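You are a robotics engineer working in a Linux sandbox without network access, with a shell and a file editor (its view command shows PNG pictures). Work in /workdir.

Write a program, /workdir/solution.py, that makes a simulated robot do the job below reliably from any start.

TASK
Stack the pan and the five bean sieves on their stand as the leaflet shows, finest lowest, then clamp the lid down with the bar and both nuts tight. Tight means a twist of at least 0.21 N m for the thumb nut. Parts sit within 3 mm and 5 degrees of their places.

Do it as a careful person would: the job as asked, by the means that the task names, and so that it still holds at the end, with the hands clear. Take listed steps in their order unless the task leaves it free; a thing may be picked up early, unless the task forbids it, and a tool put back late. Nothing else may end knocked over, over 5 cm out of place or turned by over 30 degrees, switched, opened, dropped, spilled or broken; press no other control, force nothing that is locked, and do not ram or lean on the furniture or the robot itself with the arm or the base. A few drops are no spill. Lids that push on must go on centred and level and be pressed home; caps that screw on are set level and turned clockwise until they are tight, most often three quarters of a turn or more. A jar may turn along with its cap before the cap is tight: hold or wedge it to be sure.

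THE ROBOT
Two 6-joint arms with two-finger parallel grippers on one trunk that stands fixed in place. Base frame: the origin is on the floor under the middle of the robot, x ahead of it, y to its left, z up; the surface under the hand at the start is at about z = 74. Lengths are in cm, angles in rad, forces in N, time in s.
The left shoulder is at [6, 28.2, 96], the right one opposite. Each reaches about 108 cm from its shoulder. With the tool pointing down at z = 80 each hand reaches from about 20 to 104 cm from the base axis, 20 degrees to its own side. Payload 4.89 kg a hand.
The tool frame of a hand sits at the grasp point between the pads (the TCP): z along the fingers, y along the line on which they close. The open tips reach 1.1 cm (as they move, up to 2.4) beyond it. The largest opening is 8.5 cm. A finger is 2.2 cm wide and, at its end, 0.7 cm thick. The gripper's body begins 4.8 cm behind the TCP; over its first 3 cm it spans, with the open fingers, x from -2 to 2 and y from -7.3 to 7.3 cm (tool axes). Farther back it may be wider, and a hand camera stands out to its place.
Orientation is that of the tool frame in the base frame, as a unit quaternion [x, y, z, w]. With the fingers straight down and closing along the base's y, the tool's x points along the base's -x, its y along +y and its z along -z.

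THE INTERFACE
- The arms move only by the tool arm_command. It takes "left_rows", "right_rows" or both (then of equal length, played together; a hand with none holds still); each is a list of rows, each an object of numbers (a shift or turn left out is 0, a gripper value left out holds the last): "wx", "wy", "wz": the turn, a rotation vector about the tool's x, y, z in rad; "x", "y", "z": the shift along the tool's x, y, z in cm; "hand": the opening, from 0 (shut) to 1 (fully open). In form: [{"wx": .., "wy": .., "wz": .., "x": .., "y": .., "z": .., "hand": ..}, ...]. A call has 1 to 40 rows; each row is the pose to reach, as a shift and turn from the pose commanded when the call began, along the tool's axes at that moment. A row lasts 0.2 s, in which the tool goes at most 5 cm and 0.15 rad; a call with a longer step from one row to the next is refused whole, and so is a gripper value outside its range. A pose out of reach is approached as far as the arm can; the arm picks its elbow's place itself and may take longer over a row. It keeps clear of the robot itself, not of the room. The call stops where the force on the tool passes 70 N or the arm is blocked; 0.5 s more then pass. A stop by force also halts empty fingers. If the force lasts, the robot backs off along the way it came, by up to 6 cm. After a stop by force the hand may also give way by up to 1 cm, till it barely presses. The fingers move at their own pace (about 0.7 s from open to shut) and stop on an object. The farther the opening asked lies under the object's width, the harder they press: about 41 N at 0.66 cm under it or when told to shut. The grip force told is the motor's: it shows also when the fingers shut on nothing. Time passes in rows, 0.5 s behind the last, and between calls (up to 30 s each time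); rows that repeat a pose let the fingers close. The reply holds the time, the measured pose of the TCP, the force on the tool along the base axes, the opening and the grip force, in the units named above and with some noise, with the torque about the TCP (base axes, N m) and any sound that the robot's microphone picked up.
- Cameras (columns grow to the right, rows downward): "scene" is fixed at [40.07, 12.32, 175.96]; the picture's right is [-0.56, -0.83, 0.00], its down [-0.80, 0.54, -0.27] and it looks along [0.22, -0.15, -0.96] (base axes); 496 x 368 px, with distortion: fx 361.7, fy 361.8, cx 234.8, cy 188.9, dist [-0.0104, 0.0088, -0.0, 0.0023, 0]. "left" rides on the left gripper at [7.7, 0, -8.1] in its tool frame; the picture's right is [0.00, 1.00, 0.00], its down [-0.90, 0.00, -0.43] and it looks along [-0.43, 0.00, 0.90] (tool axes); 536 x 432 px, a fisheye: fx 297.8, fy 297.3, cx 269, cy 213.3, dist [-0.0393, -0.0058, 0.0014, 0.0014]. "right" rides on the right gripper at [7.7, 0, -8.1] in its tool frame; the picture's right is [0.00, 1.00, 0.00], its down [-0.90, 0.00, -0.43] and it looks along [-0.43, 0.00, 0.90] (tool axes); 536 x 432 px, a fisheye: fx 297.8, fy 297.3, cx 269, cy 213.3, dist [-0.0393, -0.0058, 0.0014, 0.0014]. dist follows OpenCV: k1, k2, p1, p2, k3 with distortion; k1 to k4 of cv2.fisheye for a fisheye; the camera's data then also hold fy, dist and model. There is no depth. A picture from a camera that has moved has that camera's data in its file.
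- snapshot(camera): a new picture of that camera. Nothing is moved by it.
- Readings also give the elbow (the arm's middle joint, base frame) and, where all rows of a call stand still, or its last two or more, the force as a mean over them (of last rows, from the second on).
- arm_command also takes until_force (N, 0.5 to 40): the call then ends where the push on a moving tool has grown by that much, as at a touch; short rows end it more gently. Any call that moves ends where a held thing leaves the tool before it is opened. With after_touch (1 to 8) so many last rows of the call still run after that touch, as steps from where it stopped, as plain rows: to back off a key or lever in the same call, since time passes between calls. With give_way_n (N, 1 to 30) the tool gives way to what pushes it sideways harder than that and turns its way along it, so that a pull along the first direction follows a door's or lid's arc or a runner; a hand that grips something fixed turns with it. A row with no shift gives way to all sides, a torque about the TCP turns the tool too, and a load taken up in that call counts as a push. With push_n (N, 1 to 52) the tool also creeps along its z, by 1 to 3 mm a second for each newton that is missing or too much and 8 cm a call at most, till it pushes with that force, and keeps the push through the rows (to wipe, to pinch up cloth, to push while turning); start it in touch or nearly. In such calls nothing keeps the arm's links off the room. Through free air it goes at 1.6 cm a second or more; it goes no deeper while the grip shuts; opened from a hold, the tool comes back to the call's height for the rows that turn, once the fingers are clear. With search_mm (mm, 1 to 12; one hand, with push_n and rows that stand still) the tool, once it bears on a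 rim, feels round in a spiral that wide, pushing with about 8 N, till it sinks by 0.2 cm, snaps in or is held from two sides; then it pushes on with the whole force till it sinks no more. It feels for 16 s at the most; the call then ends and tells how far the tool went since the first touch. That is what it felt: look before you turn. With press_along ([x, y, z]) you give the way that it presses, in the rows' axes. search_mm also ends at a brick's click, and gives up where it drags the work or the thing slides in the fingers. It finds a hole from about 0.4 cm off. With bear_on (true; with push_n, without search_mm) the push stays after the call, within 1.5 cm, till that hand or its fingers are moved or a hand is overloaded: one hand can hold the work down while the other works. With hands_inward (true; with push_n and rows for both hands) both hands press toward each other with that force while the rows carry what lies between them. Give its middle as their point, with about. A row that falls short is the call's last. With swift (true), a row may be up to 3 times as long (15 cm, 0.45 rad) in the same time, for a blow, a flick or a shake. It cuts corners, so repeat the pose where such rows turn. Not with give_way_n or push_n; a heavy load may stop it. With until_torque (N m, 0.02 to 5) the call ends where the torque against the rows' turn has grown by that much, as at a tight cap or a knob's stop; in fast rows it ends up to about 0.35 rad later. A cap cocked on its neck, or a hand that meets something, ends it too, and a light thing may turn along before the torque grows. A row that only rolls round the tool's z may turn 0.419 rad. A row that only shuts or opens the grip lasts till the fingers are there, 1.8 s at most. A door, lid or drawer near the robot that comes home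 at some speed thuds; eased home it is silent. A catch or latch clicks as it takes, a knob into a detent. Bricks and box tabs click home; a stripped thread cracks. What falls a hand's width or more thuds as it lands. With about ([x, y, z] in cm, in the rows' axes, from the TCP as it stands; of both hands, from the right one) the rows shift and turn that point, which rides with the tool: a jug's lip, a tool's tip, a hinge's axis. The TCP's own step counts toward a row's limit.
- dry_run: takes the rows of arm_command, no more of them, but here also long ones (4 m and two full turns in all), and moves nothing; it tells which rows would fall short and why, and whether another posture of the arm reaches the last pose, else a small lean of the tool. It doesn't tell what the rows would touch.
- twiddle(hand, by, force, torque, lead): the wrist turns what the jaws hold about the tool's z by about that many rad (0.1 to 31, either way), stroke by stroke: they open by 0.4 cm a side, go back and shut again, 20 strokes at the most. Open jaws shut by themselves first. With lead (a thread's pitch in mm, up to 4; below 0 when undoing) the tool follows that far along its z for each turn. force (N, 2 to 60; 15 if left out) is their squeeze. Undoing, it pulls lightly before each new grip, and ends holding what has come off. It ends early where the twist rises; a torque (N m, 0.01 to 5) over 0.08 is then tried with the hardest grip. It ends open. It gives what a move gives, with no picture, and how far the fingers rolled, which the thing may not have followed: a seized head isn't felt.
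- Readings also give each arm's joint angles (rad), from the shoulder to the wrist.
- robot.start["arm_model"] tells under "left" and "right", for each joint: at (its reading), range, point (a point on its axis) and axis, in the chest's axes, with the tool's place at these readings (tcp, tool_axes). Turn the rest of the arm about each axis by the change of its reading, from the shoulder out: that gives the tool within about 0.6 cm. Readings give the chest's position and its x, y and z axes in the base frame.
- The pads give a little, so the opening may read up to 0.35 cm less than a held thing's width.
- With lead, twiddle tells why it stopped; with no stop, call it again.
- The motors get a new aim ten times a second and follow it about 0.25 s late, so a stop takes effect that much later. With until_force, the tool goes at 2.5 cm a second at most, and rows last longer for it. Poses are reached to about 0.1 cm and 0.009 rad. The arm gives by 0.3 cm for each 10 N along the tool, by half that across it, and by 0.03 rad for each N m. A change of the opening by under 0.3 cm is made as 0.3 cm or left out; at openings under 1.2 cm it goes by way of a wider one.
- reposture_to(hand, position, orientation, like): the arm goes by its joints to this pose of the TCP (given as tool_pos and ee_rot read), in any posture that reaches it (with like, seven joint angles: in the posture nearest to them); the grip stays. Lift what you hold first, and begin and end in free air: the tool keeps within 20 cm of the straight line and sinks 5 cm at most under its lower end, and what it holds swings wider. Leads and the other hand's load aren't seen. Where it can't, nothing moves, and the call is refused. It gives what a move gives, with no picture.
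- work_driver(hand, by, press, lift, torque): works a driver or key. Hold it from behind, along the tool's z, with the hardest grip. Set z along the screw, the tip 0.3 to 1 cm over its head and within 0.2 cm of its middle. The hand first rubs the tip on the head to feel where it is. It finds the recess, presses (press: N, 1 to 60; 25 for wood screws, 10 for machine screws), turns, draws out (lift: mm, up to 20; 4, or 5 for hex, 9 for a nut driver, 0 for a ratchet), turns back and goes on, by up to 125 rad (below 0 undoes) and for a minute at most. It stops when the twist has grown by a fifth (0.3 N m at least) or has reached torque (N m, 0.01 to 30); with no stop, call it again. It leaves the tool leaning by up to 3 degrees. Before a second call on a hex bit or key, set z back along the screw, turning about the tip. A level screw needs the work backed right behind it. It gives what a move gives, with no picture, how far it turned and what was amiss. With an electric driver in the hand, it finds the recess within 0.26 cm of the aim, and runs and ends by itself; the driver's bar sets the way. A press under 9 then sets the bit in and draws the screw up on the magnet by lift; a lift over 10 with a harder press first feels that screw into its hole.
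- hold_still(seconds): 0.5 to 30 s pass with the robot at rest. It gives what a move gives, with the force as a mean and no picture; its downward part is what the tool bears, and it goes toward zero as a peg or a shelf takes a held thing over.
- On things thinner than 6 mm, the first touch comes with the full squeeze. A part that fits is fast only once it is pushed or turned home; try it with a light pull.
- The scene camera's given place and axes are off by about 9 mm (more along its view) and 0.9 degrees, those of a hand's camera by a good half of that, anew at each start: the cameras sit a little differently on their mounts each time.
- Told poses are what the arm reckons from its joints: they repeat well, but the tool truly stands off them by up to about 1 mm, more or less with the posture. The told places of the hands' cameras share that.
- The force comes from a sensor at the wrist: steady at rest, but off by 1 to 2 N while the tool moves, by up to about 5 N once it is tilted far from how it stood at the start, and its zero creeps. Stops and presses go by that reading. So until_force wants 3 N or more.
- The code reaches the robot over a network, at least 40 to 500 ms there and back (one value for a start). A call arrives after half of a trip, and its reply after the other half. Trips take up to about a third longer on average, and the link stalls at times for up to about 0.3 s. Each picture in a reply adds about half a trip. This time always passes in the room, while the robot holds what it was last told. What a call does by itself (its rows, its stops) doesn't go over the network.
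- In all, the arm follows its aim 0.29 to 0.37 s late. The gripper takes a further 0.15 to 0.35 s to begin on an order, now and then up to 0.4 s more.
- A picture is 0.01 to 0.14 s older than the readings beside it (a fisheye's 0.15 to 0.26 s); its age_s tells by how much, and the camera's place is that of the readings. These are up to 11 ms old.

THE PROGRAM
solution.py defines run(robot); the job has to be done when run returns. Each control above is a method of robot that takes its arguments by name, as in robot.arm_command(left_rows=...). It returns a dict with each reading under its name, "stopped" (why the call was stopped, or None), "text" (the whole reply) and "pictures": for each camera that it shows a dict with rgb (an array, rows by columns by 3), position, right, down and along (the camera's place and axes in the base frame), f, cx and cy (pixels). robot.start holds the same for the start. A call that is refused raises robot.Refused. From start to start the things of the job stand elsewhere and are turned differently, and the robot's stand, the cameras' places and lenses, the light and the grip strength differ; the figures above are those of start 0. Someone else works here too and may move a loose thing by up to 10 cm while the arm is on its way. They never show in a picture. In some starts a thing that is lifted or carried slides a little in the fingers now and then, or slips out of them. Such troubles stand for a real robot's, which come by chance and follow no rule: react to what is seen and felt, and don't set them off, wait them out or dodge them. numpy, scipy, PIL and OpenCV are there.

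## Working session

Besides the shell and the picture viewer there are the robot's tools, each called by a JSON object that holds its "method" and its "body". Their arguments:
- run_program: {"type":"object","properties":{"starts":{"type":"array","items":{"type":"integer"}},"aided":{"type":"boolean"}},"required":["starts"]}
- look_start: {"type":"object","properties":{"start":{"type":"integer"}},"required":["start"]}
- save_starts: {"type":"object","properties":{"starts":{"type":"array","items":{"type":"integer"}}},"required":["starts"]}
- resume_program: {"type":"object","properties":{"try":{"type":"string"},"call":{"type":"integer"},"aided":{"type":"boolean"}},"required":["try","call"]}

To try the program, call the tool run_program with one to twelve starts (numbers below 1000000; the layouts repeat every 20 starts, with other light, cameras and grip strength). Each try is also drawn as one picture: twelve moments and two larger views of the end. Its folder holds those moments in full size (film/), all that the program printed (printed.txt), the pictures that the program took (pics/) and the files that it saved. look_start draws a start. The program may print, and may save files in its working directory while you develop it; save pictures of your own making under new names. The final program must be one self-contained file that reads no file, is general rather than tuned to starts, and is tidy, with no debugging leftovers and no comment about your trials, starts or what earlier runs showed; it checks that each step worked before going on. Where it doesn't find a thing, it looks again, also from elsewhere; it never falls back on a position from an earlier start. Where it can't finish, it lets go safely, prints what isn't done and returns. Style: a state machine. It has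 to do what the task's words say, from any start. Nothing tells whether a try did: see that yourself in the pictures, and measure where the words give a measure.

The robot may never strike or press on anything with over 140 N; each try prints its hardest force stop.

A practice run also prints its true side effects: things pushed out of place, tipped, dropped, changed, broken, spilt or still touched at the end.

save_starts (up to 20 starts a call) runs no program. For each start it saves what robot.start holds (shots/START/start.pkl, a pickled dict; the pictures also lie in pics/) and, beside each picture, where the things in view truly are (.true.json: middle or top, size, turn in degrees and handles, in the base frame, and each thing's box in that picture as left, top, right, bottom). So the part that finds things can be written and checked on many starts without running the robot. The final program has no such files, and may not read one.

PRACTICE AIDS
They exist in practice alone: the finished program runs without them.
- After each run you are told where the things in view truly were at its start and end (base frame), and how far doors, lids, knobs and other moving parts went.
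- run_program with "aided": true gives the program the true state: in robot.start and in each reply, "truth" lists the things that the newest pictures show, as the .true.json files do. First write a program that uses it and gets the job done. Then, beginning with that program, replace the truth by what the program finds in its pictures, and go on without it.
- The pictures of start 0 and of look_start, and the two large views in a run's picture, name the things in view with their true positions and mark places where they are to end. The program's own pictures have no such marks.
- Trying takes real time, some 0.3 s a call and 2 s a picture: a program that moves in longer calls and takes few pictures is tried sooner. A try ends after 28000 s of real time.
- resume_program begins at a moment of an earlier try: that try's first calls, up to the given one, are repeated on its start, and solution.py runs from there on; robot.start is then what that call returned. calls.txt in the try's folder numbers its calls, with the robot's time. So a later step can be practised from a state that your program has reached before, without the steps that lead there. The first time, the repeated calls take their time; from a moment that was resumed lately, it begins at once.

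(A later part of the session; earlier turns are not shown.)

```bash
cd /workdir && cat src/b_model.py src/c_vision.py
```

```text
# ---------------------------------------------------------------- the parts

BRIGHT = np.ones(3) / 3
ANY = np.zeros(3)


def tint(hue):
    """Weights on red, green and blue that answer to a hue and not to grey."""
    return np.cos(np.radians(hue - np.array([0, 120, 240]))) * 2 / 3


class Solid:
    """An upright cylinder (one half size) or box (two), or a hole of that form.

    `tone` is the colour measure that falls from inside to outside of its edges, None if these are not used.
    """

    def __init__(self, half, low, high, tone=None, x=0.0, hole=False, bevel=0.0, ledge=0.0, sides=False, spacing=0.4):
        self.half, self.round = np.broadcast_to(half, 2), np.isscalar(half)
        self.low, self.high, self.middle = low, high, np.array([x, 0.0, 0.0])
        self.tone, self.hole, self.bevel, self.ledge, self.sides = tone, hole, bevel, ledge, sides
        if self.round:
            count = max(16, int(2 * np.pi * half / spacing))
            self.outward = direction(np.arange(count) * 2 * np.pi / count)
            self.rim = self.middle + half * self.outward
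        else:
            rims, normals = [], []
            for k in range(4):
                steps = np.arange(-1, 1, spacing / half[1 - k % 2])[1:] * (half[1 - k % 2] - bevel)
                normal, along = direction(k * np.pi / 2), direction((k + 1) * np.pi / 2)
                rims.append(self.middle + half[k % 2] * normal + np.outer(steps, along))
                normals.append(np.tile(normal, (len(steps), 1)))
            self.rim, self.outward = np.vstack(rims), np.vstack(normals)
        if hole:
            self.outward = -self.outward

    def edges(self, eye):
        """Points of its outline as seen from the eye, with their tangents and the way out of the material."""
        outward, along = self.outward, np.cross(UP, self.outward)
        facing = np.sum((eye - self.rim) * outward, 1) > 0
        points = self.rim + np.where(facing[:, None], self.low * UP + self.ledge * outward, self.high * UP)
        if self.bevel:
            normal = unit(np.cross(along, points - eye))
            normal *= np.sign(np.sum(normal * outward, 1))[:, None]
            points += self.bevel * (normal - outward - np.outer(np.where(facing, -1, 1), UP))
        if self.hole:
            share = (np.where(facing, self.high, self.low) - eye[2]) / (points[:, 2] - eye[2])
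            through = eye + share[:, None] * (points - eye) - self.middle
            keep = np.hypot(through[:, 0], through[:, 1]) < self.half[0] + 0.02 - self.ledge * ~facing
            points, along, outward = points[keep], along[keep], outward[keep]
        if self.sides:
            heights = np.outer(np.arange(self.low + 0.2, self.high - 0.1, 0.4), UP)
            for side in np.outer((1, -1), unit(np.cross(UP, eye - self.middle))):
                points = np.vstack([points, self.middle + self.half[0] * side + heights])
                along = np.vstack([along, np.tile(UP, (len(heights), 1))])
                outward = np.vstack([outward, np.tile(side, (len(heights), 1))])
        return points, along, outward

    def hides(self, eye, points, margin):
        """Which points lie behind it, seen from the eye."""
        start, ray = eye - self.middle, points - eye + 1e-9
        lower = np.r_[-self.half, self.low] - margin
        upper = np.r_[self.half, self.high] + margin
        a, b = (lower - start) / ray, (upper - start) / ray
        enter, leave = np.minimum(a, b).max(1), np.maximum(a, b).min(1)
        if self.round:
            square = np.sum(ray[:, :2] ** 2, 1)
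            nearest = -(ray[:, :2] @ start[:2]) / square
            chord = np.sqrt(np.maximum(nearest ** 2 - (start[:2] @ start[:2] - upper[0] ** 2) / square, 0))
            enter, leave = np.maximum(enter, nearest - chord), np.minimum(leave, nearest + chord)
        return np.maximum(enter, 0) < np.minimum(leave, 1)

    def distance(self, points):
        """How far points are from it, taking it to reach down to the table."""
        flat = np.abs((points - self.middle)[:, :2])
        beside = np.linalg.norm(flat, axis=1, keepdims=True) - self.half[0] if self.round else flat - self.half
        gaps = np.column_stack([beside, points[:, 2] - self.high])
        return np.linalg.norm(np.maximum(gaps, 0), axis=1) + np.minimum(gaps.max(1), 0)


class Part:
    """A thing of the job: what it looks like, and where it was last seen."""

    def __init__(self, name, kind, solids, hue=None):
        self.name, self.kind, self.solids, self.hue = name, kind, solids, hue
        self.round = solids[0].round
        self.pose = None

    def edges(self, eye):
        found = []
        for solid in self.solids:
            if solid.tone is not None:
                points, along, outward = solid.edges(eye)
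                keep = np.ones(len(points), bool)
                for other in self.solids:
                    if other is not solid and other.high > solid.high and not other.hole:
                        keep &= ~other.hides(eye, points + 0.25 * outward, 0.02)
                found.append(np.hstack([points, along, outward, np.tile(solid.tone, (len(points), 1))])[keep])
        return np.hsplit(np.vstack(found), 4)


def gap_to(points, parts):
    """The least distance from the points to the parts."""
    return min(solid.distance(carry(inverse(part.pose), points)).min() for part in parts
               for solid in part.solids if not solid.hole and solid.high - solid.low > 0.1)


RING, WALL, PITCH, SPIGOT = 5.35, 0.35, 2.8, 0.8
PLATE, ROD, ROD_TOP = 2.0, 7.6, 22.3
NUT, NUT_HEIGHT, BAR_HEIGHT, LID_TOP = 1.46, 1.6, 1.2, 1.25
BAR_SEAT = PLATE + 6 * PITCH + LID_TOP - 0.05
SIEVES = {"blue": 222, "green": 124, "yellow": 47, "orange": 23, "red": 1}      # finest first; hue
BRASS = 42


def circle(radius, height, tone=ANY, hole=False, spacing=0.4):
    return Solid(radius, height - 0.001, height, tone, hole=hole, spacing=spacing)


def sieve(name, hue):
    top = SPIGOT + PITCH
    return Part(name, "ring", [Solid(RING, SPIGOT, top, tint(hue)),
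                               Solid(RING - WALL, 1.0, top + 0.03, tint(hue), hole=True, ledge=0.3)], hue)


def pan():
    top = SPIGOT + PITCH
    return Part("pan", "ring", [Solid(RING, SPIGOT, top, ANY), circle(RING - 0.04, top),
                                Solid(RING - WALL, 1.0, top, ANY, hole=True), circle(RING - WALL, top, hole=True)])


def lid():
    return Part("lid", "lid", [Solid(RING, SPIGOT, LID_TOP), circle(RING, LID_TOP),
                               Solid(0.84, LID_TOP, 3.3, -BRIGHT, sides=True, spacing=0.2)])


def bar():
    holes = [Solid(radius, 0.05, BAR_HEIGHT, -BRIGHT, x, hole=True) for radius, x in ((0.5, -ROD), (1.05, 0), (0.5, ROD))]
    return Part("bar", "bar", [Solid((9.2, 1.7), 0, BAR_HEIGHT, -BRIGHT, bevel=0.05, spacing=0.3), *holes])


def nut(name):
    return Part(name, "nut", [Solid(NUT, 0.4, NUT_HEIGHT, tint(BRASS), spacing=0.3), circle(NUT, NUT_HEIGHT, spacing=0.3),
                              circle(0.42, NUT_HEIGHT, BRIGHT, hole=True)])


def stand():
    solids = [Solid((9.8, 6.6), 0.4, PLATE, -BRIGHT, bevel=0.25)]
    for x in (-ROD, ROD):
        solids += [Solid(0.8, PLATE, PLATE + 0.8, ANY, x), Solid(0.4, PLATE + 0.8, ROD_TOP, ANY, x, sides=True)]
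    return Part("stand", "stand", solids)


def rod_tip():
    return Part("rod", "rod", [Solid(0.4, -1.1, 0, BRIGHT, bevel=0.05, sides=True, spacing=0.1)])


def hand_solids(width):
    """The gripper as boxes, each with its frame in the tool's."""
    solids = [(frame(), Solid((2.0, 4.0), -9.0, -4.8))]
    for side in (-1, 1):
        for near, far, depth, low, high in ((0, 0.7, 1.1, -1.4, 2.4), (0.3, 1.5, 1.35, -3.0, 1.3),
                                            (0.2, 7.3 - width / 2, 2.0, -9.0, -2.2)):
            solids.append((frame((0, side * (width + near + far) / 2, 0)), Solid((depth, (far - near) / 2), low, high)))
    return solids


# ---------------------------------------------------------------- seeing

class View:
    """A picture from a hand's fisheye camera, with its colours taken relative to the table's."""

    def __init__(self, picture, arm):
        self.arm, self.hand = arm, arm.pose.copy()
        axes = Rotation.from_matrix(np.column_stack([picture["right"], picture["down"], picture["along"]]))
        self.told = frame(picture["position"], axes.as_rotvec())
        self.focus = np.array([picture["f"], picture["fy"]])
        self.centre = np.array([picture["cx"], picture["cy"]])
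        self.lens = np.r_[np.ravel(picture["dist"])[3::-1], 1.0]
        self.fingers = [(self.hand @ place, solid) for place, solid in hand_solids(arm.width)]
        pixels = picture["rgb"][:260:3, 40:-40:3].reshape(-1, 3).astype(float)
        level = pixels.mean(1)
        plain = (np.ptp(pixels, axis=1) < 0.35 * level) & (level > np.percentile(level, 35)) & (pixels.max(1) < 250)
        self.white = np.median(pixels[plain if plain.any() else slice(None)], axis=0)
        self.image = (picture["rgb"] / self.white).astype(np.float32)

    @property
    def camera(self):
        return self.told @ frame(self.arm.mount[:3], self.arm.mount[3:])

    def project(self, points):
        q = carry(inverse(self.camera), points)
        radius = np.hypot(q[..., 0], q[..., 1]) + 1e-9
        angle = np.minimum(np.arctan2(radius, q[..., 2]), 1.5)
        return q[..., :2] * (angle * np.polyval(self.lens, angle ** 2) / radius)[..., None] * self.focus + self.centre

    def shows(self, points, others=()):
        """Which points are in the picture and hidden neither by the fingers nor by the other parts."""
        pixels, eye = self.project(points), self.camera[:3, 3]
        seen = np.all((pixels > 3) & (pixels < np.array(self.image.shape[1::-1]) - 4), 1)
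        seen &= np.linalg.norm((pixels - self.centre) / self.focus, axis=1) < 0.95
        for pose, solid in self.fingers + [(part.pose, solid) for part in others for solid in part.solids]:
            if not solid.hole:
                back = inverse(pose)
                seen &= ~solid.hides(carry(back, eye), carry(back, points + 0.4 * unit(eye - points)), 0.12)
        return seen

    def sample(self, pixels):
        pixels = pixels.astype(np.float32)
        return cv2.remap(self.image, pixels[..., 0], pixels[..., 1], cv2.INTER_CUBIC, borderMode=cv2.BORDER_REPLICATE)


class Outline:
    """The edges that a part at a supposed pose has in one view, and the contrast across each of them."""

    STEP = 0.5

    def __init__(self, view, part, pose, others=(), reach=0.0):
        self.view, self.part, self.pose = view, part, pose
        points, along, outward, tone = part.edges(carry(inverse(pose), view.camera[:3, 3]))
        seen = view.shows(carry(pose, points), others)
        self.count, self.share = int(seen.sum()), seen.mean()
        if self.count < 8:
            self.count = 0
            return
        self.points, tone = carry(pose, points[seen]), tone[seen]
        self.pixels = view.project(self.points)
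        slope = np.stack([view.project(self.points + 0.01 * axis) - self.pixels for axis in np.eye(3)], -1) / 0.01
        along = unit(np.einsum("nij,nj->ni", slope, along[seen] @ pose[:3, :3].T))
        self.normal = along[:, ::-1] * (1, -1)
        self.normal *= np.sign(np.einsum("ni,nij,nj->n", self.normal, slope, outward[seen] @ pose[:3, :3].T))[:, None]
        self.gain = np.einsum("ni,nij->nj", self.normal, slope)
        self.half = int((reach * np.linalg.norm(self.gain, axis=1).max() + 4) / self.STEP)
        across = np.arange(-self.half - 1, self.half + 2) * self.STEP
        line = self.pixels[:, None] + self.normal[:, None] * across[:, None]
        self.colours = sum(view.sample(line + k * along[:, None]) for k in (-1, 0, 1)) / 3
        fall = self.colours[:, :-2] - self.colours[:, 2:]
        self.contrast = np.where(tone.any(1)[:, None], np.maximum(np.einsum("nkc,nc->nk", fall, tone), 0),
                                 np.linalg.norm(fall, axis=2) / np.sqrt(3))

    def motion(self, pose):
        """Pixels by which each edge moves per shift and turn of the given frame, along its own axes."""
        return np.hstack([self.gain @ pose[:3, :3], np.cross(self.points - pose[:3, 3], self.gain) @ pose[:3, :3]])

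    def score(self, moves):
        """How much contrast the edges meet after each of several moves (edges by moves, in pixels)."""
        index = np.clip(np.rint(moves / self.STEP).astype(int) + self.half, 0, 2 * self.half)
        return np.take_along_axis(self.contrast / (self.contrast + 0.05), index, 1).sum(0)

    def offsets(self, window):
        """How far off the picture has each edge, in pixels, and how strong it is there."""
        c, rows = self.contrast, np.arange(self.count)
        across = (np.arange(c.shape[1]) - self.half) * self.STEP
        peak = np.zeros_like(c)
        peak[:, 1:-1] = c[:, 1:-1] * ((c[:, 1:-1] >= c[:, :-2]) & (c[:, 1:-1] > c[:, 2:]))
        peak *= (np.abs(across) <= window) / (1 + (across / window) ** 2)
        best = np.clip(peak.argmax(1), 1, c.shape[1] - 2)
        before, top, after = c[rows, best - 1], c[rows, best], c[rows, best + 1]
        between = np.clip(0.5 * (before - after) / np.minimum(before - 2 * top + after, -1e-6), -0.5, 0.5)
        return across[best] + between * self.STEP, top * (peak.max(1) > 0)

    def weights(self, window):
        offsets, strength = self.offsets(window)
        return offsets, strength ** 2 / (strength ** 2 + 0.07 ** 2) / (1 + (offsets / (0.35 * window)) ** 2)

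    def match(self):
        """Share of the edges that the picture has where they should be."""
        if not self.count:
            return 0.0
        offsets, strength = self.offsets(2.5)
        limit = max(1.0, 0.07 * np.median(np.linalg.norm(self.gain, axis=1)))
        return np.mean((strength > 0.03) & (np.abs(offsets) < limit))


def moved(pose, twist):
    return pose @ frame(twist[:3], twist[3:])


def outlines(views, part, pose, others, reach=0.0):
    return [line for line in (Outline(view, part, pose, others, reach) for view in views) if line.count]


def slide(views, part, pose, others, reach):
    """The pose, moved level by up to `reach` to where the part's edges meet most contrast."""
    lines = outlines(views, part, pose, others, 1.5 * reach)
    steps = np.linspace(-reach, reach, 15)
    turns = [0.0] if part.round else np.linspace(-reach, reach, 9) / 14
    twists = np.array([(x, y, 0, 0, 0, turn) for x in steps for y in steps for turn in turns])
    if not lines:
        return pose
    return moved(pose, twists[np.argmax(sum(line.score(line.motion(pose) @ twists.T) for line in lines))])


def settle(views, part, pose, others, freedom, windows=(2.5, 2.0, 1.5, 1.5)):
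    """Least squares on the edges; `freedom` is how far each shift and turn may be expected to go."""
    freedom, total = np.asarray(freedom, float), np.zeros(6)
    for window in windows:
        normal, right = np.eye(6), -total / (freedom + 1e-9)
        for line in outlines(views, part, pose, others):
            offsets, weights = line.weights(window)
            motion = line.motion(pose) * freedom
            normal += 0.3 * motion.T @ (motion * weights[:, None])
            right += 0.3 * motion.T @ (offsets * weights)
        twist = np.linalg.solve(normal, right) * freedom
        pose, total = moved(pose, twist), total + twist
    return pose


def level_freedom(part):
    return np.array([2, 2, 0, 0, 0, 0 if part.round else 0.2])


def fit(views, part, pose, others=(), reach=0.6):
    """The pose of a part that stands level near the given pose."""
    while reach > 0.15:
        pose, reach = slide(views, part, pose, others, reach), reach / 2.5
    return settle(views, part, pose, others, level_freedom(part))


def calibrate(arm, views, parts, others):
    """Find how the camera really sits on the hand, from several views of the same parts.

    Returns the poses of the parts as this arm sees them.
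    """
    poses = [part.pose for part in parts]
    own = {(i, view): fit([view], part, part.pose, others(part), 1.2) for i, part in enumerate(parts) for view in views}
    spread = np.r_[0.5, 0.5, 0.7, 0.012, 0.012, 0.012, np.concatenate([level_freedom(part) for part in parts]), 0.5]
    for window in (3, 3, 3, 2.5, 2, 1.5, 1.5, 1.5):
        normal, right = np.eye(len(spread)), np.zeros(len(spread))
        right[:6] = -arm.mount / spread[:6]
        for i, part in enumerate(parts):
            for view in views:
                line = Outline(view, part, own.get((i, view), poses[i]), others(part))
                if line.share < 0.4 or not line.count or (window < 3 and line.match() < 0.4):
                    continue
                offsets, weights = line.weights(window)
                if own:
                    there = carry(poses[i] @ inverse(line.pose), line.points)
                    gap = np.sum((line.points - there) * line.gain, 1)
                    offsets, weights = offsets + gap, weights * (line.match() > 0.4) / (1 + np.mean(gap ** 2) / 25)
                motion = np.zeros((line.count, len(spread)))
                motion[:, :6] = -line.motion(view.camera)
                motion[:, 6 * i + 6:6 * i + 12] = line.motion(poses[i])
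                motion[:, -1] = 1
                motion *= spread
                normal += 0.1 * motion.T @ (motion * weights[:, None])
                right += 0.1 * motion.T @ (offsets * weights)
        step = np.linalg.solve(normal, right) * spread
        arm.mount = arm.mount + step[:6]
        poses = [moved(pose, twist) for pose, twist in zip(poses, step[6:-1].reshape(-1, 6))]
        own = {}
    return poses


def ramp(value, none, full):
    return np.clip((value - none) / (full - none), 0, 1)


def blurred(image, size):
    return cv2.GaussianBlur(image, (0, 0), size)


class Plan:
    """A view redrawn as a map of the level at some height, for finding parts by colour and form."""

    CELL, MARGIN = 0.3, 12.0

    def __init__(self, view, height, area, others=()):
        xs, ys = (np.arange(low - self.MARGIN, high + self.MARGIN, self.CELL) for low, high in area)
        self.points = np.stack([*np.meshgrid(xs, ys), np.full((len(ys), len(xs)), height)], -1)
        coarse = self.points[1::3, 1::3]
        shown = view.shows(coarse.reshape(-1, 3), others).reshape(coarse.shape[:2]).astype(np.float32)
        self.shown = (cv2.resize(shown, (len(xs), len(ys))) > 0.9).astype(np.float32)
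        self.image = np.maximum(view.sample(view.project(self.points)), 1e-3)
        self.hue, self.vivid, self.light = cv2.split(cv2.cvtColor(self.image, cv2.COLOR_RGB2HSV))
        reach = np.arange(-40, 41) * self.CELL
        self.x, self.y = np.meshgrid(reach, reach)

    def coloured(self, hue, vivid=0.3, spread=11):
        off = np.abs((self.hue - hue + 180) % 360 - 180)
        return ramp(off, spread + 3, spread - 3) * ramp(self.vivid, 0.65 * vivid, vivid)

    def plain(self):
        return ramp(self.vivid, 0.25, 0.15) * ramp(self.light, 0.45, 0.6)

    def black(self):
        return ramp(self.light, 0.45, 0.33) * ramp(self.vivid, 0.4, 0.3)

    def mean(self, values, zone, least=0.5):
        """The mean over a zone laid round each cell, zero where too little of the zone is seen."""
        rows, columns = (np.flatnonzero(zone.any(axis)) for axis in (1, 0))
        zone = zone[rows[0]:rows[-1] + 1, columns[0]:columns[-1] + 1].astype(np.float32) / zone.sum()
        total, seen = (cv2.filter2D(a, -1, zone, borderType=cv2.BORDER_CONSTANT)
                       for a in (np.float32(values) * self.shown, self.shown))
        return total / np.maximum(seen, least)

    def band(self, inner, outer):
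        radius = np.hypot(self.x, self.y)
        return (radius >= inner) & (radius <= outer)

    def oblong(self, half, yaw):
        c, s = np.cos(yaw), np.sin(yaw)
        return (np.abs(c * self.x + s * self.y) <= half[0]) & (np.abs(c * self.y - s * self.x) <= half[1])

    def roundness(self, radii):
        """How much of a circle's edge runs round each cell."""
        smooth = blurred(np.log(self.light), 0.7)
        down, right = (g * cv2.erode(self.shown, np.ones((5, 5))) for g in np.gradient(smooth))
        total = np.zeros_like(smooth)
        for c, s, _ in direction(np.arange(16) * np.pi / 16):
            across, along = np.abs(right * c + down * s), np.abs(down * c - right * s)
            edge = np.float32(np.maximum(across - 2 * along, 0) / (across + 0.02))
            for side in (-1, 1):
                total += np.max([np.roll(edge, np.rint(side * r * np.array([s, c]) / self.CELL).astype(int), (0, 1))
                                 for r in radii], axis=0)
        return total / 32

    def likeness(self, part):
        """For each cell, how like the part it looks there, and at which yaw."""
        if not part.round:
            half = part.solids[0].half
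            body = self.black() if part.kind == "bar" else self.coloured(210, 0.1, 25) * ramp(self.vivid, 0.35, 0.25)
            yaws = np.arange(0, np.pi, 0.1 if part.kind == "bar" else 0.16)
            scores = np.array([self.mean(body, self.oblong(half, yaw), 0.7) -
                               self.mean(body, self.oblong(half + 2, yaw) & ~self.oblong(half + 0.6, yaw))
                               for yaw in yaws])
            return scores.max(0), yaws[scores.argmax(0)]
        if part.kind == "nut":
            shine = ramp(self.light / np.maximum(blurred(self.light, 8), 1e-3), 1.12, 1.3)
            body = np.maximum(self.coloured(BRASS, 0.35), shine)
            score = self.mean(body, self.band(0.5, 1.4), 0.8) - 1.5 * self.mean(body, self.band(2.3, 3.0))
        elif part.kind == "lid":
            score = self.mean(self.black(), self.band(0, 0.7), 0.8) * self.mean(self.plain(), self.band(2.2, 4.2)) ** 3
        elif part.hue is None:
            floor = self.mean(self.plain(), self.band(0, 5.0)) ** 4 * (1 - self.mean(self.black(), self.band(0, 3)) * 15)
            score = 1.5 * self.roundness((RING - WALL, RING)) * floor
        else:
            body = self.coloured(part.hue, 0.27, 11 if part.hue < 90 else 18)
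            score = (1.3 * self.mean(body, self.band(4.6, 5.6)) - self.mean(body, self.band(0, 2.5))
                     - self.mean(body, self.band(7.5, 8.5)))
        return score, 0 * score

    def candidates(self, part, count=3, least=0.3):
        score, yaws = self.likeness(part)
        edge = int(self.MARGIN / self.CELL)
        score = score[edge:-edge, edge:-edge].copy()
        points, yaws = self.points[edge:-edge, edge:-edge], yaws[edge:-edge, edge:-edge]
        found = []
        while len(found) < count and score.max() > least:
            best = np.unravel_index(score.argmax(), score.shape)
            found.append((score[best], upright(*points[best][:2], TABLE, yaws[best])))
            score[np.linalg.norm(points - points[best], axis=-1) < max(part.solids[0].half)] = 0
        return found


def sightings(view, part, area, others=()):
    """Where a part like this stands on the table within the area, as (certainty, pose)."""
    height = TABLE + {"ring": 2.4 if part.hue is not None else 3.6, "lid": 2.3}.get(part.kind, 1.2)
    found = []
    for likeness, pose in Plan(view, height, area, others).candidates(part):
        pose = fit([view], part, pose, others, 0.6 if part.kind == "nut" else 1.2)
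        loose = settle([view], part, pose, others, level_freedom(part) + (0, 0, 0.7, 0, 0, 0))
        line = Outline(view, part, pose if view.arm.calibrated else loose, others)
        free = all(other.solids[0].distance(carry(inverse(other.pose), pose[None, :3, 3] + UP))[0]
                   > min(part.solids[0].half) - 1 for other in others)
        if line.share > 0.45 and line.match() > 0.5 and free:
            found.append((min(likeness, 0.8) * line.match() * line.share ** 0.5, pose))
    return found


def agreement(views, part, pose, others):
    """How well the views bear a pose out, or None if they hardly show the place."""
    lines = [line for line in outlines(views, part, pose, others) if line.share > 0.3]
    return np.average([line.match() for line in lines], weights=[line.count for line in lines]) if lines else None


def match(view, part, pose, others=()):
    return Outline(view, part, pose, others).match()


def best_of(view, part, trials, others, reach):
    """The best pose, free to tilt and rise, that can be reached from several trial poses."""
    trials = [slide([view], part, trial, others, reach) for trial in trials]
    trials.sort(key=lambda trial: -match(view, part, trial, others))
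    freedom = (0.5, 0.5, 0.5, 0.1, 0.1, 0 if part.round else 0.03)
    poses = [settle([view], part, trial, others, freedom, (4, 3, 2, 1.5, 1.5)) for trial in trials[:3]]
    return max(poses, key=lambda pose: match(view, part, pose, others))


def in_hand(view, part, expected):
    """Where a held part lies in the tool's frame, or None if it is not seen there."""
    def slipped(sink, angle=0.0):
        pads = frame((0, 0, 1.5))
        return view.hand @ pads @ frame(sink * UP, (0, angle, 0)) @ inverse(pads) @ expected

    firm = settle([view], part, slide([view], part, slipped(0), (), 0.3), (),
                  (0.3, 0.3, 0.02, 0.003, 0.003, 0 if part.round else 0.03))
    loose = best_of(view, part, [slipped(sink) for sink in (0, 0.3, 0.6, 0.9, 1.2)], (), 0.4)
    if match(view, part, loose) < 0.75:
        trials = [slipped(sink, angle) for sink in (0, 0.4, 0.8) for angle in np.arange(-0.42, 0.43, 0.07)]
        loose = best_of(view, part, [loose, *trials], (), 0.7)
    gain, change = match(view, part, loose) - match(view, part, firm), inverse(firm) @ loose
    clear = part.kind != "nut" and (change[2, 3] < -0.15 or tilt_of(change) > 0.03)
    pose = loose if gain > (0.02 if clear else 0.12) else firm
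    print('      in hand', part.name, fmt(inverse(view.hand) @ firm), '%.2f' % match(view, part, firm), '| loose', fmt(inverse(view.hand) @ loose), '%.2f' % match(view, part, loose), 'LOOSE' if pose is loose else '')  # dbg
    return inverse(view.hand) @ pose if match(view, part, pose) > 0.45 else None


def fmt(pose):  # dbg
    return '(%.2f %.2f %.2f t %.1f %.1f y %.1f)' % (*pose[:3, 3], *np.degrees(pose[:2, 2]), np.degrees(yaw_of(pose)))  # dbg
```

```bash
cd /workdir && cat t12.py && ls runs | tail -8 && python3 t12.py runs/012_start27 2>&1 | tail -90
```

```text
import sys
from dev import *
for run in sys.argv[1:]:
    L=read(run); print(run); prev={}; acc={}; on=False; pr=None
    for i,(n,k,r) in enumerate(L):
        if 'push_n' in k: on=True
        if not on or n!='arm_command': continue
        t=r.get('truth'); t=t['things'] if isinstance(t,dict) else t
        if t is None: print(i,'no truth'); continue
        side='right' if 'right_rows' in k else 'left'; rows=k[side+'_rows']; pos=np.array(r[side+'_tool_pos']); roll=r[side+'_joint angles'][6]
        N=[x for x in t if 'nut' in x['name'] and np.hypot(*(np.array(x['centre'][:2])-pos[:2]))<1 and x['centre'][2]>90]
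        dr=0 if pr is None else roll-pr; pr=roll
        if not N: continue
        x=N[0]; key=round(x['centre'][1]/5); d=wrap(-np.radians(x['yaw']-prev.get(key,x['yaw']))-(dr if r[side+'_gripper_force']>3 else 0))+(dr if r[side+'_gripper_force']>3 else 0); prev[key]=x['yaw']; acc[key]=acc.get(key,0)+d
        if r[side+'_gripper_force']>3 or abs(d)>.03: print(i,'t%.0f'%r['clock'],'nut',key,'rows',len(rows),'asked %.2f hand %.2f nut %.2f sum %.2f'%(rows[-1]['wz'],dr,d,acc[key]),'z',x['foot_top_z'][0],'tw %.2f'%r[side+'_torque'][2],'w',r[side+'_width'],'g',r[side+'_gripper_force'],r[side+'_wrist_force'],'STOP' if r['stopped'] else '')
008_start5
009_start0
010_start0
011_start11
012_start21
012_start27
012_start29
012_start38
Traceback (most recent call last):
  File "/workdir/t12.py", line 4, in <module>
    L=read(run); print(run); prev={}; acc={}; on=False; pr=None
  File "/workdir/logs.py", line 4, in read
    with open(f'/workdir/runs/{run}/log.pkl','rb') as f:
         ~~~~^^^^^^^^^^^^^^^^^^^^^^^^^^^^^^^^^^^^^
FileNotFoundError: [Errno 2] No such file or directory: '/workdir/runs/runs/012_start27/log.pkl'
```

```bash
cd /workdir && python3 t12.py 012_start27 2>&1 | cut -c1-150 | tail -80
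```

```text
012_start27
231 t410 nut -6 rows 21 asked 2.60 hand 0.00 nut 0.00 sum 0.00 z 95.9 tw 0.03 w 2.99 g 36.6 [4.1, -1.3, 4.5] 
232 t412 nut -6 rows 5 asked 0.00 hand 0.00 nut 0.00 sum 0.00 z 95.9 tw 0.02 w 2.99 g 36.5 [5.5, -0.4, -7.2] 
233 t413 nut -6 rows 2 asked 0.00 hand 0.00 nut 0.00 sum 0.00 z 95.9 tw 0.03 w 2.99 g 36.4 [3.8, -0.6, 2.1] 
235 t423 nut -6 rows 17 asked -0.68 hand 5.60 nut 5.60 sum 5.60 z 95.8 tw 0.02 w 2.96 g 17.4 [-0.2, -1.2, 0.1] 
237 t434 nut -6 rows 17 asked -0.68 hand 5.61 nut 5.59 sum 11.19 z 95.7 tw 0.03 w 2.99 g 20.2 [-0.6, -1.2, 0.5] 
239 t446 nut -6 rows 17 asked -0.68 hand 5.60 nut 5.53 sum 16.72 z 95.6 tw 0.03 w 2.87 g 17.2 [0.2, -0.9, 0.9] 
241 t456 nut -6 rows 17 asked -0.68 hand 5.59 nut 5.60 sum 22.32 z 95.4 tw 0.03 w 2.96 g 17.3 [0.0, 3.5, 0.8] 
243 t465 nut -6 rows 17 asked -0.69 hand 5.60 nut 5.59 sum 27.91 z 95.3 tw 0.02 w 2.99 g 21.3 [0.5, -1.1, 0.1] 
245 t474 nut -6 rows 14 asked -1.87 hand 4.41 nut 4.38 sum 32.29 z 95.2 tw 0.03 w 2.93 g 17.4 [0.2, -1.6, 0.6] 
257 t496 nut -3 rows 14 asked 0.23 hand 0.01 nut 0.00 sum 0.00 z 100.7 tw 0.01 w 2.96 g 36.3 [-0.2, -0.9, 0.0] 
260 t500 nut -3 rows 4 asked -0.00 hand 0.03 nut 0.00 sum 0.00 z 99.8 tw 0.01 w 2.96 g 36.8 [-0.4, -0.5, 0.4] 
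263 t503 nut -3 rows 5 asked -0.00 hand -0.00 nut -0.00 sum -0.00 z 96.8 tw 0.00 w 2.96 g 37.3 [-0.3, -1.6, 0.4] 
264 t505 nut -3 rows 9 asked -0.00 hand -0.01 nut -0.00 sum -0.00 z 96.2 tw 0.01 w 2.96 g 36.8 [0.0, -1.0, 1.6] STOP
267 t508 nut -3 rows 4 asked -0.00 hand 0.00 nut 0.00 sum -0.00 z 97.7 tw -0.02 w 2.96 g 36.9 [0.6, -0.8, -0.6] 
270 t512 nut -3 rows 4 asked 0.01 hand 0.01 nut 0.00 sum -0.00 z 96.9 tw 0.01 w 2.96 g 36.6 [0.1, -0.5, 0.3] 
271 t514 nut -3 rows 9 asked -0.00 hand -0.00 nut -0.05 sum -0.05 z 95.9 tw 0.01 w 2.93 g 37.1 [0.6, -0.6, 1.4] STOP
272 t518 nut -3 rows 17 asked 2.08 hand 2.08 nut 2.08 sum 2.02 z 95.9 tw 0.03 w 2.93 g 36.6 [3.9, -0.4, 3.7] 
273 t520 nut -3 rows 5 asked 0.00 hand 0.00 nut 0.00 sum 2.02 z 95.9 tw 0.02 w 2.93 g 37.0 [5.6, 1.0, -7.0] 
274 t521 nut -3 rows 2 asked 0.00 hand 0.00 nut 0.00 sum 2.02 z 95.9 tw 0.00 w 2.93 g 36.9 [4.1, 0.3, 1.7] 
276 t528 nut -3 rows 17 asked -0.68 hand 0.08 nut 0.07 sum 2.09 z 95.9 tw -0.04 w 2.96 g 17.0 [0.6, -1.1, 0.8] STOP
278 t535 nut -3 rows 17 asked -0.67 hand 5.61 nut 5.60 sum 7.68 z 95.8 tw 0.02 w 2.93 g 17.6 [0.5, -1.2, 0.5] 
280 t545 nut -3 rows 17 asked -0.68 hand 5.61 nut 5.62 sum 13.30 z 95.7 tw 0.04 w 2.96 g 20.8 [-0.9, -3.2, 0.4] 
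282 t554 nut -3 rows 17 asked -0.68 hand 5.60 nut 5.57 sum 18.87 z 95.6 tw 0.03 w 2.99 g 20.7 [0.9, -1.1, 0.3] 
284 t566 nut -3 rows 17 asked -0.68 hand 5.60 nut 5.60 sum 24.47 z 95.4 tw 0.03 w 2.93 g 17.3 [0.6, -0.6, 1.3] 
286 t572 nut -3 rows 17 asked -0.68 hand -0.01 nut 0.00 sum 24.47 z 95.4 tw 0.00 w 2.96 g 16.8 [0.7, -1.4, 0.3] STOP
288 t578 nut -3 rows 17 asked -0.68 hand 5.61 nut 5.60 sum 30.07 z 95.3 tw 0.04 w 2.96 g 17.1 [0.1, -0.7, 1.6] 
290 t585 nut -3 rows 17 asked -0.68 hand 0.01 nut 0.02 sum 30.09 z 95.3 tw -0.02 w 2.99 g 21.3 [0.0, -0.4, 0.6] STOP
295 t597 nut -6 rows 17 asked -0.68 hand 3.71 nut 3.70 sum 35.99 z 95.2 tw -0.05 w 2.99 g 20.3 [-0.5, -0.8, 0.3] STOP
297 t604 nut -6 rows 8 asked 0.22 hand 0.21 nut 0.19 sum 36.16 z 95.2 tw 0.05 w 2.99 g 37.3 [0.1, -0.8, 0.3] 
298 t609 nut -6 rows 20 asked 0.60 hand 0.60 nut 0.61 sum 36.77 z 95.2 tw 0.11 w 2.99 g 36.9 [0.2, -1.0, 1.1] 
299 t613 nut -6 rows 17 asked 0.52 hand 0.52 nut 0.51 sum 37.28 z 95.1 tw 0.18 w 2.99 g 36.7 [0.3, -1.1, 0.2] 
300 t617 nut -6 rows 13 asked 0.38 hand 0.38 nut 0.37 sum 37.65 z 95.1 tw 0.26 w 2.99 g 37.2 [-0.1, -1.0, -0.1] 
301 t619 nut -6 rows 9 asked 0.22 hand 0.23 nut 0.07 sum 37.72 z 95.1 tw 0.04 w 2.93 g 36.9 [-0.6, -0.9, -0.1] 
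302 t624 nut -6 rows 20 asked 0.60 hand 0.59 nut 0.51 sum 38.22 z 95.1 tw 0.33 w 2.93 g 36.9 [2.6, -3.0, 0.3] 
303 t627 nut -6 rows 8 asked 0.20 hand 0.20 nut 0.19 sum 38.41 z 95.1 tw 0.38 w 2.93 g 37.3 [3.1, -2.5, -0.2] 
309 t643 nut -3 rows 8 asked 0.20 hand 0.20 nut 0.19 sum 30.28 z 95.3 tw 0.05 w 2.99 g 37.0 [-2.1, -4.0, 0.8] 
310 t648 nut -3 rows 20 asked 0.60 hand 0.60 nut 0.59 sum 30.87 z 95.3 tw 0.04 w 2.99 g 36.9 [-0.1, -1.9, 0.8] 
311 t654 nut -3 rows 20 asked 0.60 hand 0.60 nut 0.59 sum 31.47 z 95.3 tw 0.06 w 2.99 g 37.4 [2.2, 1.5, -2.9] 
312 t659 nut -3 rows 20 asked 0.60 hand 0.60 nut 0.59 sum 32.06 z 95.3 tw 0.06 w 2.99 g 36.4 [5.1, 1.0, -4.4] 
313 t664 nut -3 rows 20 asked 0.60 hand 0.60 nut 0.59 sum 32.66 z 95.3 tw 0.10 w 2.99 g 36.8 [5.2, 0.1, -4.1] 
314 t668 nut -3 rows 18 asked 0.54 hand 0.54 nut 0.38 sum 33.04 z 95.3 tw 0.08 w 2.93 g 36.8 [1.4, -2.9, -3.7] 
316 t675 nut -3 rows 8 asked 0.20 hand 0.20 nut 0.14 sum 33.18 z 95.3 tw 0.12 w 2.87 g 36.5 [0.2, -1.6, 3.1] 
317 t679 nut -3 rows 16 asked 0.48 hand 0.48 nut 0.21 sum 33.39 z 95.3 tw 0.28 w 2.99 g 36.7 [2.2, 1.6, 1.1] 
318 t682 nut -3 rows 8 asked 0.20 hand 0.20 nut 0.02 sum 33.41 z 95.3 tw 0.09 w 2.93 g 37.2 [2.6, 2.0, 0.7] 
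319 t686 nut -3 rows 18 asked 0.54 hand 0.54 nut 0.00 sum 33.41 z 95.3 tw 0.05 w 2.93 g 36.3 [1.7, -1.9, 0.8] 
320 t691 nut -3 rows 20 asked 0.60 hand 0.60 nut 0.02 sum 33.42 z 95.3 tw 0.32 w 2.87 g 36.8 [4.3, -0.8, 0.4] 
321 t694 nut -3 rows 8 asked 0.20 hand 0.19 nut 0.02 sum 33.44 z 95.3 tw 0.34 w 2.99 g 36.8 [3.6, -2.3, 0.2] 
322 t696 nut -3 rows 8 asked 0.20 hand 0.21 nut 0.00 sum 33.44 z 95.3 tw 0.16 w 2.96 g 37.1 [2.4, -2.4, 1.0] 
323 t700 nut -3 rows 14 asked 0.40 hand 0.40 nut 0.02 sum 33.46 z 95.3 tw 0.26 w 2.99 g 36.6 [-0.2, -1.1, -0.6] 
326 t709 nut -6 rows 23 asked -2.55 hand -2.83 nut -0.03 sum 38.38 z 95.1 tw 0.01 w 4.21 g 0.0 [0.1, -1.2, 0.6] 
328 t714 nut -6 rows 8 asked 0.20 hand 0.19 nut 0.10 sum 38.48 z 95.1 tw 0.43 w 2.93 g 36.9 [0.3, -0.5, 0.0] 
```

```bash
cd /workdir && ls runs && cat src/t_torque.py && grep -il twiddle runs/*/calls.txt; ls runs/012_start27; cat logs.py dev.py | head -60
```

```text
002_start12
003_start0
004_start0
005_start0
006_start0
007_start1
007_start10
007_start12
007_start15
007_start16
007_start2
007_start3
007_start7
008_start0
008_start2
008_start3
008_start5
009_start0
010_start0
011_start11
012_start21
012_start27
012_start29
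012_start38

def run(robot):
    st = dict(robot.start)
    st['arm_model'] = {s: {'point': [[6.0, y, 0.0]]} for s, y in (('left', 42), ('right', -42))}
    import pickle
    st['arm_model'] = ARM_MODEL
    robot.start = st
    arm = Arm(robot, 'right')
    rods = [np.array([68.5, -16.6, 95.25]), np.array([69.57, -1.42, 95.15])]
    def yaws():
        r = robot.snapshot(camera='right'); t = r['truth']; t = t['things'] if isinstance(t, dict) else t
        return [(x['centre'][1], x['yaw'], x['foot_top_z'][0]) for x in t if 'nut' in x['name']], [(x['centre'], x['yaw']) for x in t if 'stand' in x['name']]
    def over(i, roll=-1.5):
        p = hand_pose(rods[i] + 2.8 * UP, 0)
        p = hand_pose(rods[i] + 2.8 * UP, np.pi + arm.posture(p)[0] - roll)
        arm.go(*arm.route(p, 101), opening=4.2)
    def extra(r):
        return [l for l in r['text'].split('\n') if not l.startswith(('left', 'chest', 'right_ee', 'right_joint', 'right_elbow', 'right joints'))]
    def yaw(i): return [y[1] for y in yaws()[0] if abs(y[0] - rods[i][1]) < 1]
    for i in (0, 1):
        over(i); r = robot.twiddle(hand='right', by=6, torque=0.15, lead=1.25); arm.note(r); print('TW', i, yaw(i))
    for rnd in range(3):
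        for i in (0, 1):
            over(i); arm.grip(0); arm.rest(); print('nut', i, 'round', rnd, yaw(i), arm.roll, 'tw', arm.twist, arm.width)
            for k in range(5):
                arm.spin(0.14, 0, step=0.03); t0 = arm.twist
                if k == 4:
                    arm.rest(3)
                print('   roll %.0f' % np.degrees(arm.roll + 1.5), t0, arm.twist, arm.width, arm.force, yaw(i))
            arm.grip(4.2)
    for T in (0.6, 0.9, 1.5):
        for i in (0, 1):
            over(i)
            r = robot.twiddle(hand='right', by=3, torque=T, lead=1.25); arm.note(r)
            print('TWIDDLE', i, T, extra(r)[7:]); print('after', yaws(), arm.roll)
runs/005_start0/calls.txt
runs/006_start0/calls.txt
runs/009_start0/calls.txt
runs/010_start0/calls.txt
calls.txt
film
film.png
log.pkl
pics
printed.txt
solution.py
import pickle,numpy as np
def read(run):
    out=[]
    with open(f'/workdir/runs/{run}/log.pkl','rb') as f:
        while True:
            try: out.append(pickle.load(f))
            except EOFError: return out
def shots(run):
    "list of dict(side,pic,read,truth,call)"
    last={}; out=[]
    for i,(n,k,r) in enumerate(read(run)):
        if 'left_tool_pos' in r or 'right_tool_pos' in r: last={**last,**{a:b for a,b in r.items() if a not in('pictures','truth')}}
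        if n=='snapshot':
            t=r.get('truth'); t=t['things'] if isinstance(t,dict) else t
            out.append(dict(side=k['camera'],pic=r['pictures'][k['camera']],read=last,truth=t,call=i))
    return out
import numpy as np,cv2,time
np.set_printoptions(suppress=True,linewidth=220,precision=3)
from logs import *; from mont import mont
import glob,os
for _f in sorted(glob.glob('/workdir/src/[a-h]_*.py')): exec(compile(open(_f).read(),_f,'exec'))
class FakeArm:
    def __init__(s,side): s.side=side; s.mount=np.zeros(6); s.calibrated=False
def mkview(s,arms):
    side=s.get('side') or s['cam']; a=arms[side]; r=s['read']
    a.pose=frame(r[side+'_tool_pos'],Rotation.from_quat(r[side+'_ee_rot']).as_rotvec()); a.width=r[side+'_width']
    v=View(s['pic'],a); v.rgb=s['pic']['rgb']; v.s=s; v.side=side; return v
def mkparts(truth):
    out=[]
    for t in truth:
        n=t['name']; p=None
        if 'stand' in n and 'sieve' in n: p=stand()
        elif 'pan' in n: p=pan()
        elif 'lid' in n: p=lid()
        elif 'sieve' in n and n.split()[0] in SIEVES: p=sieve(n.split()[0],SIEVES[n.split()[0]])
        elif 'clamp bar' in n: p=bar()
        elif 'thumb nut' in n: p=nut('nut')
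        if p: p.pose=upright(*t['centre'][:2],t['foot_top_z'][0],np.radians(t['yaw'])); p.true=p.pose.copy(); out.append(p)
    return out
def alltruth(S):
    T={}
    for s in S:
        for t in s['truth'] or []: T.setdefault((t['name'],round(t['centre'][0]),round(t['centre'][1])),t)
    return list(T.values())
def overlay(v,items,sc=2,others=None,crop=None):
    im=cv2.resize(v.rgb[...,::-1].copy(),None,fx=sc,fy=sc,interpolation=cv2.INTER_CUBIC)
    for part,pose in items:
        l=Outline(v,part,pose,[p for p in (others or []) if p is not part])
        if not l.count: continue
        o,f=l.offsets(2.5)
        for u,g in zip(l.pixels,(f>.03)&(abs(o)<1)):
            cv2.circle(im,tuple(np.round(((u+.5)*sc-.5)*16).astype(int)),14,(0,255,0) if g else (255,0,255),-1,cv2.LINE_AA,4)
    if crop: im=im[crop[1]*sc:crop[3]*sc,crop[0]*sc:crop[2]*sc]
    return im
RUNS=['007_start%d'%i for i in(1,2,3,7,10,12,15,16)]

def old(run,idx,arms): return [mkview(pickle.load(open('/workdir/runs/%s/snap_%03d.pkl'%(run,i),'rb')),arms) for i in idx]
```

```bash
cd /workdir && grep -h -i "TWIDDLE\|^TW" runs/010_start0/printed.txt runs/009_start0/printed.txt | cut -c1-420; grep -v TWIDDLE runs/010_start0/printed.txt | head -50 | cut -c1-140
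```

```text
   [2 t=702.2 twiddle stopped: the twist at the wrist rose to the torque asked for]
TW 0 [-156.0]
   [5 t=719.1 twiddle stopped: the twist at the wrist rose to the torque asked for]
TW 1 [64.0]
TWIDDLE 0 0.6 ['fingers rolled: 3.002', 'strokes: 3']
   [108 t=893.4 twiddle stopped: the twist at the wrist rose to the torque asked for]
TWIDDLE 1 0.6 ['fingers rolled: 0.122', 'strokes: 2', 'stopped: the twist at the wrist rose to the torque asked for']
TWIDDLE 0 0.9 ['fingers rolled: 3.002', 'strokes: 2']
TWIDDLE 1 0.9 ['fingers rolled: 3.002', 'strokes: 2']
TWIDDLE 0 1.5 ['fingers rolled: 3.002', 'strokes: 2']
TWIDDLE 1 1.5 ['fingers rolled: 3.002', 'strokes: 2']
   [3 t=702.9 twiddle stopped: the twist at the wrist rose to the torque asked for]
TWIDDLE 0 0.15 ['clock: 702.9', 'right_tool_pos: [68.47, -16.56, 98.05]', 'right_wrist_force: [0.4, -0.2, -0.2]', 'right_mean force: [0.22, -0.24, -0.08]', 'right_torque: [0.05, 0.05, -0.01]', 'right_width: 4.48', 'right_gripper_force: 0.1', 'fingers rolled: 1.833', 'strokes: 3', 'stopped: the twist at the wrist rose to the torque asked for']
   [7 t=720.3 twiddle stopped: the twist at the wrist rose to the torque asked for]
TWIDDLE 1 0.15 ['clock: 720.3', 'right_tool_pos: [69.58, -1.44, 98.0]', 'right_wrist_force: [-0.1, -0.3, 0.1]', 'right_mean force: [0.12, -0.35, 0.27]', 'right_torque: [0.04, -0.02, 0.01]', 'right_width: 4.45', 'right_gripper_force: 0.0', 'fingers rolled: 0.0', 'strokes: 2', 'stopped: the twist at the wrist rose to the torque asked for']
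   [11 t=735.7 twiddle stopped: the twist at the wrist rose to the torque asked for]
TWIDDLE 0 0.3 ['clock: 735.7', 'right_tool_pos: [68.49, -16.61, 98.1]', 'right_wrist_force: [0.2, -0.6, 0.1]', 'right_mean force: [0.33, -0.41, 0.13]', 'right_torque: [0.07, 0.03, 0.0]', 'right_width: 4.45', 'right_gripper_force: 0.1', 'fingers rolled: 0.122', 'strokes: 2', 'stopped: the twist at the wrist rose to the torque asked for']
   [15 t=751.6 twiddle stopped: the twist at the wrist rose to the torque asked for]
TWIDDLE 1 0.3 ['clock: 751.6', 'right_tool_pos: [69.57, -1.44, 97.89]', 'right_wrist_force: [0.3, -0.1, 0.0]', 'right_mean force: [0.21, -0.21, -0.11]', 'right_torque: [0.01, 0.04, -0.01]', 'right_width: 4.4', 'right_gripper_force: 0.1', 'fingers rolled: 0.0', 'strokes: 2', 'stopped: the twist at the wrist rose to the torque asked for']
   [2 t=702.2 twiddle stopped: the twist at the wrist rose to the torque asked for]
TW 0 [-156.0]
   [5 t=719.1 twiddle stopped: the twist at the wrist rose to the torque asked for]
TW 1 [64.0]
nut 0 round 0 [-156.0] -1.492 tw 0.06 2.91
   roll 8 0.25 0.25 2.91 [-0.9 -0.7  3.5] [-164.0]
   roll 16 0.3 0.3 2.91 [-0.3  0.   1. ] [-172.0]
   roll 24 0.3 0.3 2.91 [-1.7 -0.9  0.8] [-179.0]
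   roll 32 0.39 0.39 2.91 [-2.   0.5  1.5] [173.0]
   roll 40 0.26 0.2 2.91 [ 0.17 -0.61  0.35] [164.0]
nut 1 round 0 [64.0] -1.499 tw 0.03 2.91
   roll 7 0.3 0.3 2.91 [ 4.5 -1.1  0.2] [57.0]
   roll 15 0.34 0.34 2.91 [ 0.4 -1.1  0.2] [49.0]
   roll 23 0.41 0.41 2.91 [-2.1 -1.   1.3] [42.0]
   roll 31 0.43 0.43 2.91 [-1.5 -0.1  1. ] [34.0]
   roll 40 0.32 0.21 2.91 [ 0.01 -0.51  0.51] [26.0]
nut 0 round 1 [164.0] -1.497 tw -0.07 2.97
   roll 7 0.34 0.34 2.88 [-0.1 -0.5  0.5] [164.0]
   roll 15 0.49 0.49 2.91 [1.2 0.2 0.3] [158.0]
   roll 23 0.55 0.55 2.91 [-0.8 -0.6  1.1] [151.0]
   roll 31 0.57 0.57 2.91 [-0.8  0.1  1.1] [143.0]
   roll 40 0.52 0.21 2.91 [-0.05 -0.49  0.74] [136.0]
nut 1 round 1 [26.0] -1.492 tw -0.03 2.97
   roll 7 0.35 0.35 2.88 [ 0.7  0.1 -0.1] [26.0]
   roll 15 0.49 0.49 2.91 [1.  0.  0.1] [20.0]
   roll 23 0.54 0.54 2.91 [3.1 2.4 0.1] [13.0]
   roll 31 0.56 0.56 2.91 [-0.1 -0.3  0.8] [6.0]
   roll 40 0.45 0.16 2.97 [ 0.22 -0.31  0.84] [0.0]
nut 0 round 2 [136.0] -1.497 tw -0.09 2.97
   roll 7 0.42 0.42 2.91 [0.3 0.  0.3] [135.0]
   roll 15 0.5 0.5 2.97 [-2.9  1.1  0.4] [135.0]
   roll 23 0.32 0.32 3.0 [ 0.9 -0.3  0.4] [134.0]
   roll 32 0.19 0.19 2.97 [-0.4 -0.6 -0.2] [134.0]
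   roll 40 0.44 0.27 2.91 [-4.03  1.14  0.56] [134.0]
nut 1 round 2 [0.0] -1.489 tw -0.09 2.91
   roll 7 0.6 0.6 2.91 [-2.7 -2.6  0. ] [-1.0]
   roll 15 0.62 0.62 2.97 [-5.2 -1.7 -0.2] [-7.0]
   roll 24 0.44 0.44 3.0 [-5.5 -3.  -0.2] [-8.0]
   roll 32 0.22 0.22 2.97 [-5.6 -1.8  0.2] [-8.0]
   roll 41 0.27 -0.03 2.88 [-3.38  0.53  0.16] [-8.0]
after ([(-16.6, 131.0, 95.2), (-1.4, -8.0, 95.2)], [([69.0, -9.0, 85.1], -94.0)]) 1.555
   [108 t=893.4 twiddle stopped: the twist at the wrist rose to the torque asked for]
after ([(-16.6, 131.0, 95.2), (-1.4, -8.0, 95.2)], [([69.0, -9.0, 85.1], -94.0)]) -1.213
after ([(-16.6, 130.0, 95.2), (-1.4, -8.0, 95.2)], [([69.0, -9.0, 85.1], -94.0)]) 1.503
after ([(-16.6, 130.0, 95.2), (-1.4, -11.0, 95.2)], [([69.0, -9.0, 85.1], -94.0)]) 1.501
after ([(-16.6, 129.0, 95.2), (-1.4, -11.0, 95.2)], [([69.0, -9.0, 85.1], -94.0)]) 1.51
after ([(-16.6, 129.0, 95.2), (-1.4, -13.0, 95.2)], [([69.0, -9.0, 85.1], -94.0)]) 1.503
robot time 958.7 calls 124 real 1015 wall 19:42:25 cpu 1.4
```

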